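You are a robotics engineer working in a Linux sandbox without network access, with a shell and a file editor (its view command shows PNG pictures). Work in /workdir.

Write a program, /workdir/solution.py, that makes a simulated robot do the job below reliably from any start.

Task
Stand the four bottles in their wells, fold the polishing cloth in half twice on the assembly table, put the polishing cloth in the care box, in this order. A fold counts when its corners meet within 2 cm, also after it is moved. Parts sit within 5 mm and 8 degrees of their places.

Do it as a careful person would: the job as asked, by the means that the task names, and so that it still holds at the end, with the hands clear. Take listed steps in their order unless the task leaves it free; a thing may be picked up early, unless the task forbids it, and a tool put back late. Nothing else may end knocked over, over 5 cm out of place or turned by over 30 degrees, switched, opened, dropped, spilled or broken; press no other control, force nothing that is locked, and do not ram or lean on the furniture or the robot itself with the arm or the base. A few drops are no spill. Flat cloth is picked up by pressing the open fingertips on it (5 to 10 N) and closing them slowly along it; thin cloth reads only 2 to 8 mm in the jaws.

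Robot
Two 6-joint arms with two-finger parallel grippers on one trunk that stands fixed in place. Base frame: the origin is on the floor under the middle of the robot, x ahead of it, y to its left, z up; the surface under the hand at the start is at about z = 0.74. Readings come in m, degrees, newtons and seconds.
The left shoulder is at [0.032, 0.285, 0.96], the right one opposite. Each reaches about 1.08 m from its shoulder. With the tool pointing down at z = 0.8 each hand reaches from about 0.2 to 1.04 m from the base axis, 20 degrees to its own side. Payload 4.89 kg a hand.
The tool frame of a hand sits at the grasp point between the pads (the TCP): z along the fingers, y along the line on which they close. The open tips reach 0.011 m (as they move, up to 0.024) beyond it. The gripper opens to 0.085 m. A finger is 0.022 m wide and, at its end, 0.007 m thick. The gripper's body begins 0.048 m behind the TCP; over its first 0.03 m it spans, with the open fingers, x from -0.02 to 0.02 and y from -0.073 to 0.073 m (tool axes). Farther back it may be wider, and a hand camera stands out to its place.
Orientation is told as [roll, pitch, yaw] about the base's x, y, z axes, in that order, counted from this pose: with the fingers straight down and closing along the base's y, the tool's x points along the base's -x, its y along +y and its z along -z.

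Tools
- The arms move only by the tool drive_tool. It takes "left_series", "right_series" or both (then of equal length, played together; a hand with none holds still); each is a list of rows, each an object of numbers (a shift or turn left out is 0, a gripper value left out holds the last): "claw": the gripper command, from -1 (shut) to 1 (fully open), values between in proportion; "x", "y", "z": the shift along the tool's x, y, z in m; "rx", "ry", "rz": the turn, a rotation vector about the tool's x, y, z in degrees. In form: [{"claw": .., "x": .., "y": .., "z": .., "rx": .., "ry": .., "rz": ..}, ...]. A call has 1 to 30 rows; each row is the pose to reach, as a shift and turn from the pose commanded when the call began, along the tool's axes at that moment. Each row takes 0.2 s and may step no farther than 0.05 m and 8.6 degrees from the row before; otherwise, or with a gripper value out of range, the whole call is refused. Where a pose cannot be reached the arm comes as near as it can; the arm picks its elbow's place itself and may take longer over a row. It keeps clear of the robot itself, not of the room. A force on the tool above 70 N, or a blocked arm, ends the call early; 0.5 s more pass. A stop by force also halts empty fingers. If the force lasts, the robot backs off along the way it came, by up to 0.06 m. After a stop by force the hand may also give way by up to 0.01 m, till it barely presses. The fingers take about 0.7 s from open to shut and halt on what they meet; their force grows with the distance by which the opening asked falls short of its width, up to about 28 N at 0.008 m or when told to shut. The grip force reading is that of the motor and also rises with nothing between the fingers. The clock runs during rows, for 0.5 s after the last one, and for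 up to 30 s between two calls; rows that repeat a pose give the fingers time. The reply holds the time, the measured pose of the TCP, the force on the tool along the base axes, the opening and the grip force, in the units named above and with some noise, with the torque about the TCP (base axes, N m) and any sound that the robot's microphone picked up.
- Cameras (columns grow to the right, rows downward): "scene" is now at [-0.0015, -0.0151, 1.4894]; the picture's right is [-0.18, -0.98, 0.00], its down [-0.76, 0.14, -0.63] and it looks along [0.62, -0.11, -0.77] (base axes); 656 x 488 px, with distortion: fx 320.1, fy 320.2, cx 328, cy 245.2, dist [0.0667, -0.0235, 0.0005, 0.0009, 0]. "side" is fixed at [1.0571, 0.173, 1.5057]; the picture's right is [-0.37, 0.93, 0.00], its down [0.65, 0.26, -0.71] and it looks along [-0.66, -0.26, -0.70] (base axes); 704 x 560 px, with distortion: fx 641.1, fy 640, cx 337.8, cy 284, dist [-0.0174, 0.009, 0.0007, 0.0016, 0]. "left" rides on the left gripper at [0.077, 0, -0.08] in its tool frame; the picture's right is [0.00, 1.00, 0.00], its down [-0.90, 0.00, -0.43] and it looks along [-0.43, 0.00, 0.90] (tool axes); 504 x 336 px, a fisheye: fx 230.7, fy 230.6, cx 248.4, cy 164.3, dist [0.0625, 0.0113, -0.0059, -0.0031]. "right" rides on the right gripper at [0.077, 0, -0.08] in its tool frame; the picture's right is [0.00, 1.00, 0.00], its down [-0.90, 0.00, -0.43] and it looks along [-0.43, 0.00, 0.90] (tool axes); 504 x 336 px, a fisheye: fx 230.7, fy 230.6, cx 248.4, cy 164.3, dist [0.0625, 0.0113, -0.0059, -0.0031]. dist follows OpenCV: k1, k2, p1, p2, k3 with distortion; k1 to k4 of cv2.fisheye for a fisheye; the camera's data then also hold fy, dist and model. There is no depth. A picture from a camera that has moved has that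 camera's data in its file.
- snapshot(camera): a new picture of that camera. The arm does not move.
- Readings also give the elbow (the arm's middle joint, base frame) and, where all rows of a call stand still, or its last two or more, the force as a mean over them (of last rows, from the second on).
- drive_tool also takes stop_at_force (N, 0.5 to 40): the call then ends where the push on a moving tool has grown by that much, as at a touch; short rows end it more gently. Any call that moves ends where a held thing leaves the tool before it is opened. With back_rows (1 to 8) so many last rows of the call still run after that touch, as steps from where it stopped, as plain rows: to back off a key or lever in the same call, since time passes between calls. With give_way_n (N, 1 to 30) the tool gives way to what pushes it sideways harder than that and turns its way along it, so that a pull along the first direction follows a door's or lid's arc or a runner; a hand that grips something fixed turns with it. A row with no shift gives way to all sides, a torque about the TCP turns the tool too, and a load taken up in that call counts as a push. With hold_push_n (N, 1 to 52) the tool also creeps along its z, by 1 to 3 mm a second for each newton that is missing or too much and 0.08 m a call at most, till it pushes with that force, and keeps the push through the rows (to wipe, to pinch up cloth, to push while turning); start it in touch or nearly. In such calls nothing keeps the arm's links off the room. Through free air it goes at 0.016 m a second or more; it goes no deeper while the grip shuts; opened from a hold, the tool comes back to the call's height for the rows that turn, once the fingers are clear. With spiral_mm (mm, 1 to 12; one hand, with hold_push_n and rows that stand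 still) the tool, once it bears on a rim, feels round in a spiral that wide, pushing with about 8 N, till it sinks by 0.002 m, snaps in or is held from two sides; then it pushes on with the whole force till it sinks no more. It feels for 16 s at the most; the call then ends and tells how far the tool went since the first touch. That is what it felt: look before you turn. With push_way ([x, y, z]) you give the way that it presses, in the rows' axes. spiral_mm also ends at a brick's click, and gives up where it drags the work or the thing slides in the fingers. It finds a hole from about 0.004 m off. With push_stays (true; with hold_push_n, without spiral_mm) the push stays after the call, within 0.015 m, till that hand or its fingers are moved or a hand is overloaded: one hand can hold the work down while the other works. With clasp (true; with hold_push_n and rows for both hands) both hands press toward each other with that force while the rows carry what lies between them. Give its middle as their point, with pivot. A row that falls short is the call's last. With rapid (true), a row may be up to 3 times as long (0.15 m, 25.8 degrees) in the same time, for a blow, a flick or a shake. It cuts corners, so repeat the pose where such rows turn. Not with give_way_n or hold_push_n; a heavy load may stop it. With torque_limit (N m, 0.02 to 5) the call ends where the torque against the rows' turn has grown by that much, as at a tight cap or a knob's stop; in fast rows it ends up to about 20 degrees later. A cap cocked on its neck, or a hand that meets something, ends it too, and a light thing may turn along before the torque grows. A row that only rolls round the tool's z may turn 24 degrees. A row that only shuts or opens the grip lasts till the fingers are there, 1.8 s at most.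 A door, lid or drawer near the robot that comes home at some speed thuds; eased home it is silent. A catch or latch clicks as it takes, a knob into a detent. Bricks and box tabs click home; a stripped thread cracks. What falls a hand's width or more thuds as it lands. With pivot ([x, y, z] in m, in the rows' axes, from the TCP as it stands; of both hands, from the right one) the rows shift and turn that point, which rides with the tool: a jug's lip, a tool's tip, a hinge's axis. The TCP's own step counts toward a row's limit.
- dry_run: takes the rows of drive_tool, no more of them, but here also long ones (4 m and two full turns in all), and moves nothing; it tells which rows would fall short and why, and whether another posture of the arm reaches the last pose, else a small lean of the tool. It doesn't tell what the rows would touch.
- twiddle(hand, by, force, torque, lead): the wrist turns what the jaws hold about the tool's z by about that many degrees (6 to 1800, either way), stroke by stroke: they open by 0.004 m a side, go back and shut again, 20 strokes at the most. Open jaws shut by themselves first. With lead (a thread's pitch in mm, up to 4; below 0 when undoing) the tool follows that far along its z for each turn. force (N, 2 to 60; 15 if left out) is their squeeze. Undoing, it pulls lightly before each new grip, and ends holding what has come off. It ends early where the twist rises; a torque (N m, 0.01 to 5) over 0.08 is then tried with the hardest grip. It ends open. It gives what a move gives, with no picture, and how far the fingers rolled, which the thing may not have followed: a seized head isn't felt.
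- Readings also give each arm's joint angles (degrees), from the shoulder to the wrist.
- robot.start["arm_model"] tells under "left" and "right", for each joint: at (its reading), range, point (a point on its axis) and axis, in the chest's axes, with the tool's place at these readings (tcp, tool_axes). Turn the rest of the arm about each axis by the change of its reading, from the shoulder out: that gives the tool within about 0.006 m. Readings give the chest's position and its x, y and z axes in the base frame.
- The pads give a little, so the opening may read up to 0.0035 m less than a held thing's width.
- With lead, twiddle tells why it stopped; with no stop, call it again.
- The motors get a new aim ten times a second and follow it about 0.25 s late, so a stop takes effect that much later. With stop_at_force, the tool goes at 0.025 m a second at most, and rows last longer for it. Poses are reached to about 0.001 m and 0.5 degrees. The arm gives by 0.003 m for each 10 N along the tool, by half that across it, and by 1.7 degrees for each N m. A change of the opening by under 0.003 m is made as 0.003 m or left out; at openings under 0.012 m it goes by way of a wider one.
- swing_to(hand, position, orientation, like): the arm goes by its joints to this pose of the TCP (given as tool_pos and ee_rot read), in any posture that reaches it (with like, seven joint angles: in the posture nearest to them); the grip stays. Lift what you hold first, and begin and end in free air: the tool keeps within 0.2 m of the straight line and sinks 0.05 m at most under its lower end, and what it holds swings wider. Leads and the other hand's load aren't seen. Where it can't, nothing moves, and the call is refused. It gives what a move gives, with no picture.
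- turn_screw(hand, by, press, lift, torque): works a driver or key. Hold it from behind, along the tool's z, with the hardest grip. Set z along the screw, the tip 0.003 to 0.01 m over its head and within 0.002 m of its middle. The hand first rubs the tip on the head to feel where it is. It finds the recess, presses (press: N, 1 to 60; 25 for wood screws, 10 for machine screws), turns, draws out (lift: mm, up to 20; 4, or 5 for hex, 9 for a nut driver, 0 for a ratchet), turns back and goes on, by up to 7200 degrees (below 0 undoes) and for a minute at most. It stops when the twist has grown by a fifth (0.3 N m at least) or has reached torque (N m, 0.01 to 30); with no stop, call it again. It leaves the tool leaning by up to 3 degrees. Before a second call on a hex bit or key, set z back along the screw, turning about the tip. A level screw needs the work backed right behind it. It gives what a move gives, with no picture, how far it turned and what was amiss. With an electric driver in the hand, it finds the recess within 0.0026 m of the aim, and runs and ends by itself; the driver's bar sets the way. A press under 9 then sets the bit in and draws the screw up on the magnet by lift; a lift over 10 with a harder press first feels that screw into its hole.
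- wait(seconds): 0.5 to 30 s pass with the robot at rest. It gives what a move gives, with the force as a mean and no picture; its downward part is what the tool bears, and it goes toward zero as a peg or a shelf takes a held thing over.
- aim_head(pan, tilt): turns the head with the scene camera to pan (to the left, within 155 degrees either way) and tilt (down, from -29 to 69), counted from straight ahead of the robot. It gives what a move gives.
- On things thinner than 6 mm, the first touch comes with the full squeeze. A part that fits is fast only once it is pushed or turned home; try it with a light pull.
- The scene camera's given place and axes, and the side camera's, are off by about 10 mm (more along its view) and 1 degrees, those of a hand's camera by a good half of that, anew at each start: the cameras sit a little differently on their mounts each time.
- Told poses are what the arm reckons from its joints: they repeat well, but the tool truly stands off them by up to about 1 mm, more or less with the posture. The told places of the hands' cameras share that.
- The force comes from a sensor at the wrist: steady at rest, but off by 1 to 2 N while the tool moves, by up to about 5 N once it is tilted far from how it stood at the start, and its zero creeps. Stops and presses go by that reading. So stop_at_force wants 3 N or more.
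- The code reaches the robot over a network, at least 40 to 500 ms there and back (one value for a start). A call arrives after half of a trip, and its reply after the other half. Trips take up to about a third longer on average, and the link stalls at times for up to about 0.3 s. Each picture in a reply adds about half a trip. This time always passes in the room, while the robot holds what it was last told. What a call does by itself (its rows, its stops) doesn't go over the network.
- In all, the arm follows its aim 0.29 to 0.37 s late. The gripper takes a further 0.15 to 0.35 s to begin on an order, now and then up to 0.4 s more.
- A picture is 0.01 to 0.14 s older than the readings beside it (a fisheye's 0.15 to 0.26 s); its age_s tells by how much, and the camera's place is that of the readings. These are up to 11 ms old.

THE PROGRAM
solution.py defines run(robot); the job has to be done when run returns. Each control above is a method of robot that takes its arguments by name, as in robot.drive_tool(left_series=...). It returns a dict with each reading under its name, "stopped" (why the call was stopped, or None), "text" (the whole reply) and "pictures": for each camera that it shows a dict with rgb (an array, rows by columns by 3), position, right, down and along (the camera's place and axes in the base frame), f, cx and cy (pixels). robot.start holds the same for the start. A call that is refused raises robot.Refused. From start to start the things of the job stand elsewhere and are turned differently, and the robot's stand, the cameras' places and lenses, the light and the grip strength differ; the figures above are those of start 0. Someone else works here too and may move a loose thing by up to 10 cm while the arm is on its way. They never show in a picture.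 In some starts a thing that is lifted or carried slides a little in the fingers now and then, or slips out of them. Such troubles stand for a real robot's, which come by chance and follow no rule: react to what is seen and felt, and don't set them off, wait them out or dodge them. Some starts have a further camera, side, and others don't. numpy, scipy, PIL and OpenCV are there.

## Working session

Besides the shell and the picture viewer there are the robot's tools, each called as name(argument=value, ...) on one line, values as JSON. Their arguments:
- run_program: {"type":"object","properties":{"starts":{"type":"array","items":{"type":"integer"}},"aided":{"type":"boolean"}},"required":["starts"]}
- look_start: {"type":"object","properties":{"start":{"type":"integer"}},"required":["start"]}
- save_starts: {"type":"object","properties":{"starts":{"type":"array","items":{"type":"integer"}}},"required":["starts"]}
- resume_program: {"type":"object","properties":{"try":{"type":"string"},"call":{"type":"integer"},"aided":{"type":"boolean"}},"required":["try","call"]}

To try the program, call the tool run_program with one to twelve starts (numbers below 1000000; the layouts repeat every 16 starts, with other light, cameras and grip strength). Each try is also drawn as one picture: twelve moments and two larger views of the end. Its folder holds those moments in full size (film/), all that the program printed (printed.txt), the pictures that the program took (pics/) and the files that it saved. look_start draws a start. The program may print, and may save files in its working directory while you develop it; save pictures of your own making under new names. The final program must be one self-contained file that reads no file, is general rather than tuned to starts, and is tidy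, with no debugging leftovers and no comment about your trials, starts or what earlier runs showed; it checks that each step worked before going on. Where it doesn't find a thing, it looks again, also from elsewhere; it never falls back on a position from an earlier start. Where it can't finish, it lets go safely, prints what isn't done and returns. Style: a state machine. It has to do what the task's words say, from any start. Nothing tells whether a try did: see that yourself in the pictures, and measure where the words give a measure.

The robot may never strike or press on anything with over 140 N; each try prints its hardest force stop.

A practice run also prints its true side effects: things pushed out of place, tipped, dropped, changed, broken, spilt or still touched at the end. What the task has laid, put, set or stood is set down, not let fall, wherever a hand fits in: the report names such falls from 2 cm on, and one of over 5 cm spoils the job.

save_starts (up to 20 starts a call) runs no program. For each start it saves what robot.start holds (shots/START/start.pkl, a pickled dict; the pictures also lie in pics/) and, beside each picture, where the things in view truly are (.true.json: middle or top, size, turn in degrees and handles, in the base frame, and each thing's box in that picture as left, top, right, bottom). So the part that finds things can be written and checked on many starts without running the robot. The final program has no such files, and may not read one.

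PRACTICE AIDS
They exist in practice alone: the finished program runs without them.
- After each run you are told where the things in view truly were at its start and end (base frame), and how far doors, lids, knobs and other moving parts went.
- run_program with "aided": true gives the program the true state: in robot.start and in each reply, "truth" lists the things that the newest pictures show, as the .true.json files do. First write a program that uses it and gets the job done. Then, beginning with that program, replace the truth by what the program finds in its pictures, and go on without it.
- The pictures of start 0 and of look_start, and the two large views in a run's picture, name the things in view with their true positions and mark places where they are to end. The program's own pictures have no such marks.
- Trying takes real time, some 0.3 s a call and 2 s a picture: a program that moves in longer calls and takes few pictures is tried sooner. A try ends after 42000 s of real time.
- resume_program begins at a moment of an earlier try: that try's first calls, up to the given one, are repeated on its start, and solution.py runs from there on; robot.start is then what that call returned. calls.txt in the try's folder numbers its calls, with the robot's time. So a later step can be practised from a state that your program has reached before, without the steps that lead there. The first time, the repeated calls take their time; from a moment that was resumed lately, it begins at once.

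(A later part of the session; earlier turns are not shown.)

run_program(starts=[50,54,59,48,56,97,100,105,106,108,110,111], aided=true)

```text
start 50: the program ran to its end; ended at 329 s after 145 calls; force stops 0; side effects: none; picture: runs/076_start50/film.png
truly, at the start (base frame, m): sealer bottle middle [0.532, -0.128, 0.806], turned 107.0 degrees; cleaner bottle middle [0.801, -0.075, 0.814], turned 165.0 degrees; polish bottle middle [0.609, -0.058, 0.799], turned -115.0 degrees; filler bottle middle [0.521, -0.061, 0.793], turned 83.0 degrees; polishing cloth middle [0.725, 0.173, 0.765], its own corners [[0.806, 0.222, 0.744], [0.731, 0.148, 0.742], [0.662, 0.277, 0.744], [0.8, 0.091, 0.751]], 21% lying open; assembly table top [0.86, -0.09, 0.74], turned -90.0 degrees; care box top [0.634, -0.285, 0.756], turned -90.0 degrees; care box middle [0.67, -0.285, 0.774], turned -90.0 degrees; care kit board middle [0.67, -0.23, 0.746], turned -90.0 degrees
truly, at the end (base frame, m): sealer bottle middle [0.786, -0.202, 0.81], turned 113.0 degrees; cleaner bottle middle [0.785, -0.262, 0.818], turned 176.0 degrees; polish bottle middle [0.787, -0.321, 0.803], turned -124.0 degrees; filler bottle middle [0.786, -0.372, 0.797], turned 82.0 degrees; polishing cloth middle [0.627, -0.255, 0.769], its own corners [[0.563, -0.176, 0.78], [0.556, -0.175, 0.759], [0.561, -0.176, 0.766], [0.57, -0.175, 0.772]], 26% lying open; assembly table top [0.86, -0.09, 0.74], turned -90.0 degrees; care box top [0.634, -0.285, 0.756], turned -90.0 degrees; care box middle [0.67, -0.285, 0.774], turned -90.0 degrees; care kit board middle [0.67, -0.23, 0.746], turned -90.0 degrees
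  == fold1 c2-c1 [3. 4. 8.] c3-c0 [-7. 12.  9.] max 14 
  == fold2 c0-c1 [16. -6. 19.] c3-c1 [ 9.  3. 11.] c2-c1 [3. 5. 6.] max 17 
Done.

start 54: the program ran to its end; ended at 524 s after 276 calls; force stops 0; side effects: none; picture: runs/076_start54/film.png
truly, at the start (base frame, m): sealer bottle middle [0.38, -0.12, 0.761], turned 11.0 degrees; cleaner bottle middle [0.663, -0.269, 0.814], turned 14.0 degrees; polish bottle middle [0.582, -0.275, 0.799], turned -95.0 degrees; filler bottle middle [0.533, -0.206, 0.793], turned 47.0 degrees; polishing cloth middle [0.564, -0.041, 0.765], its own corners [[0.606, 0.045, 0.744], [0.583, -0.058, 0.742], [0.455, 0.013, 0.743], [0.671, -0.068, 0.751]], 21% lying open; assembly table top [0.76, -0.24, 0.74], turned -90.0 degrees; care box top [0.534, -0.435, 0.756], turned -90.0 degrees; care kit board middle [0.57, -0.38, 0.746], turned -90.0 degrees; care box middle [0.57, -0.435, 0.774], turned -90.0 degrees
truly, at the end (base frame, m): sealer bottle middle [0.686, -0.352, 0.81], turned -13.0 degrees; cleaner bottle middle [0.687, -0.412, 0.818], turned 34.0 degrees; polish bottle middle [0.687, -0.471, 0.803], turned -95.0 degrees; filler bottle middle [0.686, -0.52, 0.797], turned 57.0 degrees; polishing cloth middle [0.519, -0.406, 0.769], its own corners [[0.453, -0.325, 0.759], [0.46, -0.325, 0.767], [0.447, -0.326, 0.772], [0.454, -0.325, 0.78]], 26% lying open; assembly table top [0.76, -0.24, 0.74], turned -90.0 degrees; care box top [0.534, -0.435, 0.756], turned -90.0 degrees; care kit board middle [0.57, -0.38, 0.746], turned -90.0 degrees; care box middle [0.57, -0.435, 0.774], turned -90.0 degrees
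spread_cloth: a tip of the cloth was missed
  == fold1 c1-c0 [ 4.  8. 15.] c2-c3 [-14.  19.   4.] max 24 
  == fold2 c3-c0 [ 3. -6. 17.] c2-c0 [-4. -8. 10.] c1-c0 [1. 8. 7.] max 17 
Done.

start 59: the program ran to its end; ended at 316 s after 172 calls; force stops 0; side effects: none; picture: runs/076_start59/film.png
truly, at the start (base frame, m): sealer bottle middle [0.676, -0.107, 0.806], turned 94.0 degrees; cleaner bottle middle [0.567, 0.052, 0.765], turned 178.0 degrees; polish bottle middle [0.401, 0.009, 0.757], turned 0.0 degrees; filler bottle middle [0.563, -0.137, 0.793], turned 61.0 degrees; polishing cloth middle [0.539, 0.174, 0.765], its own corners [[0.616, 0.23, 0.744], [0.548, 0.15, 0.742], [0.468, 0.272, 0.744], [0.622, 0.099, 0.751]], 21% lying open; assembly table top [0.71, -0.09, 0.74], turned -90.0 degrees; care box top [0.484, -0.285, 0.756], turned -90.0 degrees; care box middle [0.52, -0.285, 0.774], turned -90.0 degrees; care kit board middle [0.52, -0.23, 0.746], turned -90.0 degrees; purple t-shirt middle [0.687, -0.658, 0.784], its own corners (two of the hem, then the upper outer ends) [[0.695, -0.752, 0.743], [0.669, -0.648, 0.742], [0.816, -0.739, 0.752], [0.628, -0.727, 0.741]], the middle of its top edge [0.719, -0.548, 0.745], 12% lying open
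truly, at the end (base frame, m): sealer bottle middle [0.635, -0.203, 0.81], turned 104.0 degrees; cleaner bottle middle [0.637, -0.261, 0.818], turned 103.0 degrees; polish bottle middle [0.637, -0.319, 0.803], turned -84.0 degrees; filler bottle middle [0.636, -0.37, 0.797], turned 71.0 degrees; polishing cloth middle [0.483, -0.253, 0.769], its own corners [[0.417, -0.175, 0.782], [0.417, -0.175, 0.759], [0.423, -0.175, 0.765], [0.422, -0.175, 0.772]], 26% lying open; assembly table top [0.71, -0.09, 0.74], turned -90.0 degrees; care box top [0.484, -0.285, 0.756], turned -90.0 degrees; care box middle [0.52, -0.285, 0.774], turned -90.0 degrees; care kit board middle [0.52, -0.23, 0.746], turned -90.0 degrees; purple t-shirt middle [0.687, -0.658, 0.784], its own corners (two of the hem, then the upper outer ends) [[0.695, -0.752, 0.743], [0.669, -0.648, 0.742], [0.816, -0.739, 0.752], [0.628, -0.727, 0.741]], the middle of its top edge [0.719, -0.548, 0.745], 12% lying open
  == fold1 c2-c1 [2. 3. 6.] c3-c0 [-9. 14.  9.] max 17 
  == fold2 c0-c1 [13.  0. 21.] c3-c1 [ 3.  2. 12.] c2-c1 [2. 3. 5.] max 13 
Done.

start 48: the program ran to its end; ended at 283 s after 145 calls; force stops 0; side effects: none; picture: runs/076_start48/film.png
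truly, at the start (base frame, m): sealer bottle middle [0.554, -0.173, 0.806], turned 78.0 degrees; cleaner bottle middle [0.687, -0.127, 0.814], turned -17.0 degrees; polish bottle middle [0.613, -0.171, 0.799], turned -77.0 degrees; filler bottle middle [0.471, -0.179, 0.793], turned 16.0 degrees; polishing cloth middle [0.538, 0.115, 0.765], its own corners [[0.608, 0.18, 0.744], [0.549, 0.093, 0.742], [0.456, 0.205, 0.744], [0.628, 0.05, 0.751]], 20% lying open; assembly table top [0.76, -0.14, 0.74], turned -90.0 degrees; care box top [0.534, -0.335, 0.756], turned -90.0 degrees; care box middle [0.57, -0.335, 0.774], turned -90.0 degrees; care kit board middle [0.57, -0.28, 0.746], turned -90.0 degrees; purple t-shirt middle [0.737, -0.708, 0.784], its own corners (two of the hem, then the upper outer ends) [[0.745, -0.802, 0.743], [0.719, -0.698, 0.742], [0.866, -0.789, 0.752], [0.678, -0.777, 0.741]], the middle of its top edge [0.769, -0.598, 0.745], 12% lying open
truly, at the end (base frame, m): sealer bottle middle [0.686, -0.252, 0.81], turned 118.0 degrees; cleaner bottle middle [0.687, -0.313, 0.818], turned -7.0 degrees; polish bottle middle [0.686, -0.371, 0.803], turned -87.0 degrees; filler bottle middle [0.687, -0.42, 0.797], turned 26.0 degrees; polishing cloth middle [0.53, -0.308, 0.769], its own corners [[0.46, -0.226, 0.78], [0.469, -0.225, 0.759], [0.47, -0.226, 0.766], [0.471, -0.225, 0.772]], 27% lying open; assembly table top [0.76, -0.14, 0.74], turned -90.0 degrees; care box top [0.534, -0.335, 0.756], turned -90.0 degrees; care box middle [0.57, -0.335, 0.774], turned -90.0 degrees; care kit board middle [0.57, -0.28, 0.746], turned -90.0 degrees
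  == fold1 c2-c1 [0. 4. 8.] c3-c0 [-6. 11. 10.] max 13 
  == fold2 c0-c1 [ 6. -5. 21.] c3-c1 [ 2.  2. 12.] c2-c1 [0. 4. 6.] max 11 
Done.

start 56: the program ran to its end; ended at 289 s after 145 calls; force stops 0; side effects: none; picture: runs/076_start56/film.png
truly, at the start (base frame, m): sealer bottle middle [0.524, -0.221, 0.806], turned -132.0 degrees; cleaner bottle middle [0.693, -0.215, 0.814], turned -55.0 degrees; polish bottle middle [0.613, -0.273, 0.799], turned -37.0 degrees; filler bottle middle [0.438, -0.213, 0.793], turned -34.0 degrees; polishing cloth middle [0.567, -0.041, 0.765], its own corners [[0.618, 0.04, 0.744], [0.584, -0.06, 0.742], [0.465, 0.023, 0.744], [0.671, -0.08, 0.751]], 21% lying open; assembly table top [0.76, -0.24, 0.74], turned -90.0 degrees; care box top [0.534, -0.435, 0.756], turned -90.0 degrees; care box middle [0.57, -0.435, 0.774], turned -90.0 degrees; care kit board middle [0.57, -0.38, 0.746], turned -90.0 degrees; purple t-shirt middle [0.737, -0.808, 0.784], its own corners (two of the hem, then the upper outer ends) [[0.745, -0.902, 0.743], [0.719, -0.798, 0.742], [0.866, -0.889, 0.752], [0.678, -0.877, 0.741]], the middle of its top edge [0.769, -0.698, 0.745], 12% lying open
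truly, at the end (base frame, m): sealer bottle middle [0.686, -0.353, 0.81], turned -122.0 degrees; cleaner bottle middle [0.685, -0.412, 0.818], turned -35.0 degrees; polish bottle middle [0.686, -0.47, 0.803], turned -38.0 degrees; filler bottle middle [0.687, -0.522, 0.797], turned -54.0 degrees; polishing cloth middle [0.526, -0.403, 0.77], its own corners [[0.46, -0.326, 0.781], [0.463, -0.325, 0.759], [0.456, -0.326, 0.766], [0.457, -0.325, 0.772]], 25% lying open; assembly table top [0.76, -0.24, 0.74], turned -90.0 degrees; care box top [0.534, -0.435, 0.756], turned -90.0 degrees; care kit board middle [0.57, -0.38, 0.746], turned -90.0 degrees; care box middle [0.57, -0.435, 0.774], turned -90.0 degrees
  == fold1 c2-c1 [-8.  3.  6.] c3-c0 [-10.  14.  14.] max 17 
  == fold2 c0-c1 [ 1. -3. 20.] c3-c1 [-9.  1. 11.] c2-c1 [-10.   2.   5.] max 12 
Done.

start 97: the program ran to its end; ended at 396 s after 210 calls; force stops 0; side effects: none; picture: runs/076_start97/film.png
truly, at the start (base frame, m): sealer bottle middle [0.524, -0.165, 0.761], turned 179.0 degrees; cleaner bottle middle [0.713, -0.323, 0.814], turned 178.0 degrees; polish bottle middle [0.617, -0.257, 0.799], turned -32.0 degrees; filler bottle middle [0.737, -0.208, 0.754], turned 178.0 degrees; polishing cloth middle [0.565, -0.058, 0.765], its own corners [[0.62, 0.021, 0.744], [0.581, -0.077, 0.742], [0.466, 0.012, 0.744], [0.667, -0.101, 0.751]], 21% lying open; assembly table top [0.81, -0.29, 0.74], turned -90.0 degrees; care box top [0.584, -0.485, 0.756], turned -90.0 degrees; care kit board middle [0.62, -0.43, 0.746], turned -90.0 degrees; care box middle [0.62, -0.485, 0.774], turned -90.0 degrees
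truly, at the end (base frame, m): sealer bottle middle [0.737, -0.402, 0.81], turned -164.0 degrees; cleaner bottle middle [0.737, -0.463, 0.818], turned -163.0 degrees; polish bottle middle [0.737, -0.52, 0.803], turned -32.0 degrees; filler bottle middle [0.738, -0.57, 0.797], turned 63.0 degrees; polishing cloth middle [0.581, -0.462, 0.768], its own corners [[0.513, -0.377, 0.779], [0.52, -0.379, 0.759], [0.525, -0.376, 0.765], [0.523, -0.376, 0.771]], 27% lying open; assembly table top [0.81, -0.29, 0.74], turned -90.0 degrees; care box top [0.584, -0.485, 0.756], turned -90.0 degrees; care kit board middle [0.62, -0.43, 0.746], turned -90.0 degrees; care box middle [0.62, -0.485, 0.774], turned -90.0 degrees
insert_bottle: stopped in row 9 (right hand): the held thing left the tool; the commanded pose is now the measured one
  == fold1 c2-c1 [-1.  1.  8.] c3-c0 [-6. 11. 10.] max 13 
  == fold2 c0-c1 [ 3. -2. 21.] c3-c1 [ 1.  5. 11.] c2-c1 [-2.  0.  6.] max 7 
Done.

start 100: the program ran to its end; ended at 397 s after 211 calls; force stops 0; side effects: none; picture: runs/076_start100/film.png
truly, at the start (base frame, m): sealer bottle middle [0.609, 0.035, 0.761], turned 179.0 degrees; cleaner bottle middle [0.823, -0.061, 0.765], turned -88.0 degrees; polish bottle middle [0.451, 0.014, 0.757], turned -3.0 degrees; filler bottle middle [0.504, -0.008, 0.754], turned 0.0 degrees; polishing cloth middle [0.617, 0.173, 0.765], its own corners [[0.682, 0.243, 0.744], [0.631, 0.151, 0.742], [0.529, 0.255, 0.744], [0.712, 0.115, 0.751]], 21% lying open; assembly table top [0.76, -0.09, 0.74], turned -90.0 degrees; care box top [0.534, -0.285, 0.756], turned -90.0 degrees; care box middle [0.57, -0.285, 0.774], turned -90.0 degrees; care kit board middle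 [0.57, -0.23, 0.746], turned -90.0 degrees
truly, at the end (base frame, m): sealer bottle middle [0.687, -0.201, 0.81], turned 74.0 degrees; cleaner bottle middle [0.688, -0.261, 0.818], turned -129.0 degrees; polish bottle middle [0.688, -0.319, 0.803], turned -8.0 degrees; filler bottle middle [0.688, -0.37, 0.797], turned 5.0 degrees; polishing cloth middle [0.535, -0.259, 0.769], its own corners [[0.468, -0.176, 0.78], [0.478, -0.176, 0.759], [0.481, -0.176, 0.765], [0.48, -0.175, 0.771]], 26% lying open; assembly table top [0.76, -0.09, 0.74], turned -90.0 degrees; care box top [0.535, -0.285, 0.756], turned -90.0 degrees; care box middle [0.571, -0.285, 0.774], turned -90.0 degrees; care kit board middle [0.57, -0.23, 0.746], turned -90.0 degrees
  == fold1 c2-c1 [2. 2. 7.] c3-c0 [-4. 14. 14.] max 15 
  == fold2 c0-c1 [ 8. -3. 21.] c3-c1 [ 1.  0. 12.] c2-c1 [2. 3. 5.] max 9 
Done.

start 105: the program ran to its end; ended at 414 s after 229 calls; force stops 0; side effects: none; picture: runs/076_start105/film.png
truly, at the start (base frame, m): sealer bottle middle [0.487, -0.223, 0.806], turned -108.0 degrees; cleaner bottle middle [0.642, -0.2, 0.814], turned -90.0 degrees; polish bottle middle [0.57, -0.208, 0.799], turned -80.0 degrees; filler bottle middle [0.383, -0.109, 0.754], turned 0.0 degrees; polishing cloth middle [0.514, 0.013, 0.765], its own corners [[0.541, 0.105, 0.744], [0.536, 0.0, 0.742], [0.398, 0.048, 0.744], [0.625, 0.004, 0.751]], 21% lying open; assembly table top [0.71, -0.19, 0.74], turned -90.0 degrees; care box top [0.484, -0.385, 0.756], turned -90.0 degrees; care box middle [0.52, -0.385, 0.774], turned -90.0 degrees; care kit board middle [0.52, -0.33, 0.746], turned -90.0 degrees; purple t-shirt middle [0.687, -0.758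, 0.784], its own corners (two of the hem, then the upper outer ends) [[0.695, -0.852, 0.743], [0.669, -0.748, 0.742], [0.816, -0.839, 0.752], [0.628, -0.827, 0.741]], the middle of its top edge [0.719, -0.648, 0.745], 12% lying open
truly, at the end (base frame, m): sealer bottle middle [0.636, -0.301, 0.81], turned -98.0 degrees; cleaner bottle middle [0.637, -0.362, 0.818], turned -83.0 degrees; polish bottle middle [0.637, -0.42, 0.803], turned -90.0 degrees; filler bottle middle [0.636, -0.47, 0.797], turned -77.0 degrees; polishing cloth middle [0.474, -0.355, 0.769], its own corners [[0.406, -0.275, 0.766], [0.41, -0.276, 0.76], [0.398, -0.286, 0.783], [0.399, -0.276, 0.774]], 27% lying open; assembly table top [0.71, -0.19, 0.74], turned -90.0 degrees; care box top [0.484, -0.385, 0.756], turned -90.0 degrees; care box middle [0.52, -0.385, 0.774], turned -90.0 degrees; care kit board middle [0.52, -0.33, 0.746], turned -90.0 degrees
  == fold0 max 0 
first_fold: the fingers have not all the layers of the cloth's edge
  == fold1 c0-c1 [-6.  2. 10.] c3-c2 [-8.  5.  9.] max 9 
  == fold2 c2-c1 [ -7. -20.  22.] c3-c1 [-13.  -6.  15.] c0-c1 [-7.  1.  7.] max 21 
Done.

start 106: the program ran to its end; ended at 366 s after 189 calls; force stops 0; side effects: none; picture: runs/076_start106/film.png
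truly, at the start (base frame, m): sealer bottle middle [0.49, -0.268, 0.806], turned -116.0 degrees; cleaner bottle middle [0.829, -0.2, 0.765], turned -88.0 degrees; polish bottle middle [0.561, -0.127, 0.757], turned -1.0 degrees; filler bottle middle [0.434, -0.159, 0.754], turned 180.0 degrees; polishing cloth middle [0.625, -0.009, 0.765], its own corners [[0.7, 0.051, 0.744], [0.635, -0.032, 0.742], [0.55, 0.086, 0.744], [0.711, -0.079, 0.751]], 21% lying open; assembly table top [0.76, -0.24, 0.74], turned -90.0 degrees; care box top [0.534, -0.435, 0.756], turned -90.0 degrees; care box middle [0.57, -0.435, 0.774], turned -90.0 degrees; care kit board middle [0.57, -0.38, 0.746], turned -90.0 degrees
truly, at the end (base frame, m): sealer bottle middle [0.687, -0.352, 0.81], turned -87.0 degrees; cleaner bottle middle [0.687, -0.413, 0.818], turned -144.0 degrees; polish bottle middle [0.687, -0.47, 0.803], turned -58.0 degrees; filler bottle middle [0.687, -0.52, 0.797], turned 99.0 degrees; polishing cloth middle [0.531, -0.41, 0.768], its own corners [[0.463, -0.328, 0.78], [0.472, -0.329, 0.759], [0.475, -0.325, 0.765], [0.472, -0.325, 0.771]], 28% lying open; assembly table top [0.76, -0.24, 0.74], turned -90.0 degrees; care box top [0.534, -0.435, 0.756], turned -90.0 degrees; care kit board middle [0.57, -0.38, 0.746], turned -90.0 degrees; care box middle [0.57, -0.435, 0.774], turned -90.0 degrees
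  == fold1 c2-c1 [-1.  5.  6.] c3-c0 [-5. 10.  9.] max 11 
  == fold2 c0-c1 [ 3.  0. 21.] c3-c1 [ 0.  5. 12.] c2-c1 [-1.  5.  6.] max 6 
Done.

start 108: the program ran to its end; ended at 383 s after 200 calls; force stops 0; side effects: none; picture: runs/076_start108/film.png
truly, at the start (base frame, m): sealer bottle middle [0.409, -0.124, 0.761], turned -167.0 degrees; cleaner bottle middle [0.4, -0.264, 0.814], turned 177.0 degrees; polish bottle middle [0.585, -0.231, 0.799], turned 86.0 degrees; filler bottle middle [0.378, -0.157, 0.754], turned 15.0 degrees; polishing cloth middle [0.534, -0.053, 0.764], its own corners [[0.563, 0.038, 0.745], [0.555, -0.068, 0.742], [0.414, -0.011, 0.743], [0.644, -0.068, 0.751]], 22% lying open; assembly table top [0.71, -0.24, 0.74], turned -90.0 degrees; care box top [0.484, -0.435, 0.756], turned -90.0 degrees; care box middle [0.52, -0.435, 0.774], turned -90.0 degrees; care kit board middle [0.52, -0.38, 0.746], turned -90.0 degrees; purple t-shirt middle [0.687, -0.808, 0.784], its own corners (two of the hem, then the upper outer ends) [[0.695, -0.902, 0.743], [0.669, -0.798, 0.742], [0.816, -0.889, 0.752], [0.628, -0.877, 0.741]], the middle of its top edge [0.719, -0.698, 0.745], 12% lying open
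truly, at the end (base frame, m): sealer bottle middle [0.637, -0.352, 0.81], turned 107.0 degrees; cleaner bottle middle [0.637, -0.412, 0.818], turned -163.0 degrees; polish bottle middle [0.637, -0.471, 0.803], turned 86.0 degrees; filler bottle middle [0.637, -0.52, 0.797], turned -124.0 degrees; polishing cloth middle [0.483, -0.412, 0.769], its own corners [[0.415, -0.326, 0.775], [0.425, -0.326, 0.759], [0.43, -0.326, 0.764], [0.429, -0.325, 0.77]], 26% lying open; assembly table top [0.71, -0.24, 0.74], turned -90.0 degrees; care box top [0.484, -0.435, 0.756], turned -90.0 degrees; care box middle [0.52, -0.435, 0.774], turned -90.0 degrees; care kit board middle [0.52, -0.38, 0.746], turned -90.0 degrees
  == fold1 c2-c1 [4. 4. 7.] c3-c0 [-3. 13. 15.] max 13 
  == fold2 c0-c1 [ 3. -1. 20.] c3-c1 [ 1.  4. 11.] c2-c1 [4. 5. 6.] max 6 
Done.

start 110: the program ran to its end; ended at 644 s after 292 calls; force stops 0; side effects: none; picture: runs/076_start110/film.png
truly, at the start (base frame, m): sealer bottle middle [0.426, -0.113, 0.806], turned 90.0 degrees; cleaner bottle middle [0.623, -0.083, 0.814], turned 169.0 degrees; polish bottle middle [0.554, 0.018, 0.757], turned -179.0 degrees; filler bottle middle [0.487, -0.004, 0.754], turned -179.0 degrees; polishing cloth middle [0.577, 0.168, 0.765], its own corners [[0.631, 0.247, 0.744], [0.593, 0.149, 0.742], [0.478, 0.238, 0.744], [0.679, 0.125, 0.751]], 21% lying open; assembly table top [0.71, -0.09, 0.74], turned -90.0 degrees; care box top [0.484, -0.285, 0.756], turned -90.0 degrees; care box middle [0.52, -0.285, 0.774], turned -90.0 degrees; care kit board middle [0.52, -0.23, 0.746], turned -90.0 degrees
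truly, at the end (base frame, m): sealer bottle middle [0.637, -0.201, 0.81], turned 90.0 degrees; cleaner bottle middle [0.637, -0.262, 0.818], turned 180.0 degrees; polish bottle middle [0.638, -0.319, 0.803], turned 49.0 degrees; filler bottle middle [0.636, -0.37, 0.797], turned 44.0 degrees; polishing cloth middle [0.482, -0.258, 0.769], its own corners [[0.412, -0.176, 0.78], [0.421, -0.175, 0.759], [0.426, -0.175, 0.765], [0.421, -0.175, 0.77]], 27% lying open; assembly table top [0.71, -0.09, 0.74], turned -90.0 degrees; care box top [0.485, -0.285, 0.756], turned -90.0 degrees; care box middle [0.521, -0.285, 0.774], turned -90.0 degrees; care kit board middle [0.52, -0.23, 0.746], turned -90.0 degrees; purple t-shirt middle [0.687, -0.658, 0.784], its own corners (two of the hem, then the upper outer ends) [[0.695, -0.752, 0.743], [0.669, -0.648, 0.742], [0.816, -0.739, 0.752], [0.628, -0.727, 0.741]], the middle of its top edge [0.719, -0.548, 0.745], 12% lying open
insert_bottle: stopped in row 4 (right hand): the held thing left the tool; the commanded pose is now the measured one
insert_bottle: stopped in row 7 (right hand): the held thing left the tool; the commanded pose is now the measured one
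take_bottle: stopped in row 3 (right hand): the held thing left the tool; the commanded pose is now the measured one
insert_bottle: stopped in row 10 (right hand): the held thing left the tool; the commanded pose is now the measured one
  == fold1 c2-c1 [ 3. -2.  6.] c3-c0 [-6. 13. 13.] max 14 
  == fold2 c0-c1 [ 3. -9. 20.] c3-c1 [-4. -8. 10.] c2-c1 [ 3. -1.  6.] max 10 
Done.

start 111: the program ran to its end; ended at 328 s after 172 calls; force stops 0; side effects: none; picture: runs/076_start111/film.png
truly, at the start (base frame, m): sealer bottle middle [0.593, -0.069, 0.761], turned -179.0 degrees; cleaner bottle middle [0.702, -0.196, 0.814], turned 83.0 degrees; polish bottle middle [0.519, -0.084, 0.757], turned 180.0 degrees; filler bottle middle [0.464, -0.177, 0.793], turned -70.0 degrees; polishing cloth middle [0.622, 0.039, 0.765], its own corners [[0.706, 0.086, 0.744], [0.629, 0.014, 0.742], [0.563, 0.144, 0.744], [0.696, -0.045, 0.751]], 21% lying open; assembly table top [0.76, -0.19, 0.74], turned -90.0 degrees; care box top [0.534, -0.385, 0.756], turned -90.0 degrees; care box middle [0.57, -0.385, 0.774], turned -90.0 degrees; care kit board middle [0.57, -0.33, 0.746], turned -90.0 degrees
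truly, at the end (base frame, m): sealer bottle middle [0.687, -0.302, 0.81], turned 107.0 degrees; cleaner bottle middle [0.687, -0.363, 0.818], turned 93.0 degrees; polish bottle middle [0.687, -0.42, 0.803], turned 158.0 degrees; filler bottle middle [0.687, -0.471, 0.797], turned -60.0 degrees; polishing cloth middle [0.53, -0.36, 0.769], its own corners [[0.464, -0.276, 0.778], [0.475, -0.275, 0.759], [0.478, -0.276, 0.766], [0.473, -0.275, 0.772]], 27% lying open; assembly table top [0.76, -0.19, 0.74], turned -90.0 degrees; care box top [0.534, -0.385, 0.756], turned -90.0 degrees; care box middle [0.57, -0.385, 0.774], turned -90.0 degrees; care kit board middle [0.57, -0.33, 0.746], turned -90.0 degrees
  == fold1 c2-c1 [5. 2. 7.] c3-c0 [-2. 14. 13.] max 14 
  == fold2 c0-c1 [ 4. -2. 21.] c3-c1 [-1. -2. 11.] c2-c1 [4. 2. 5.] max 6 
Done.
```

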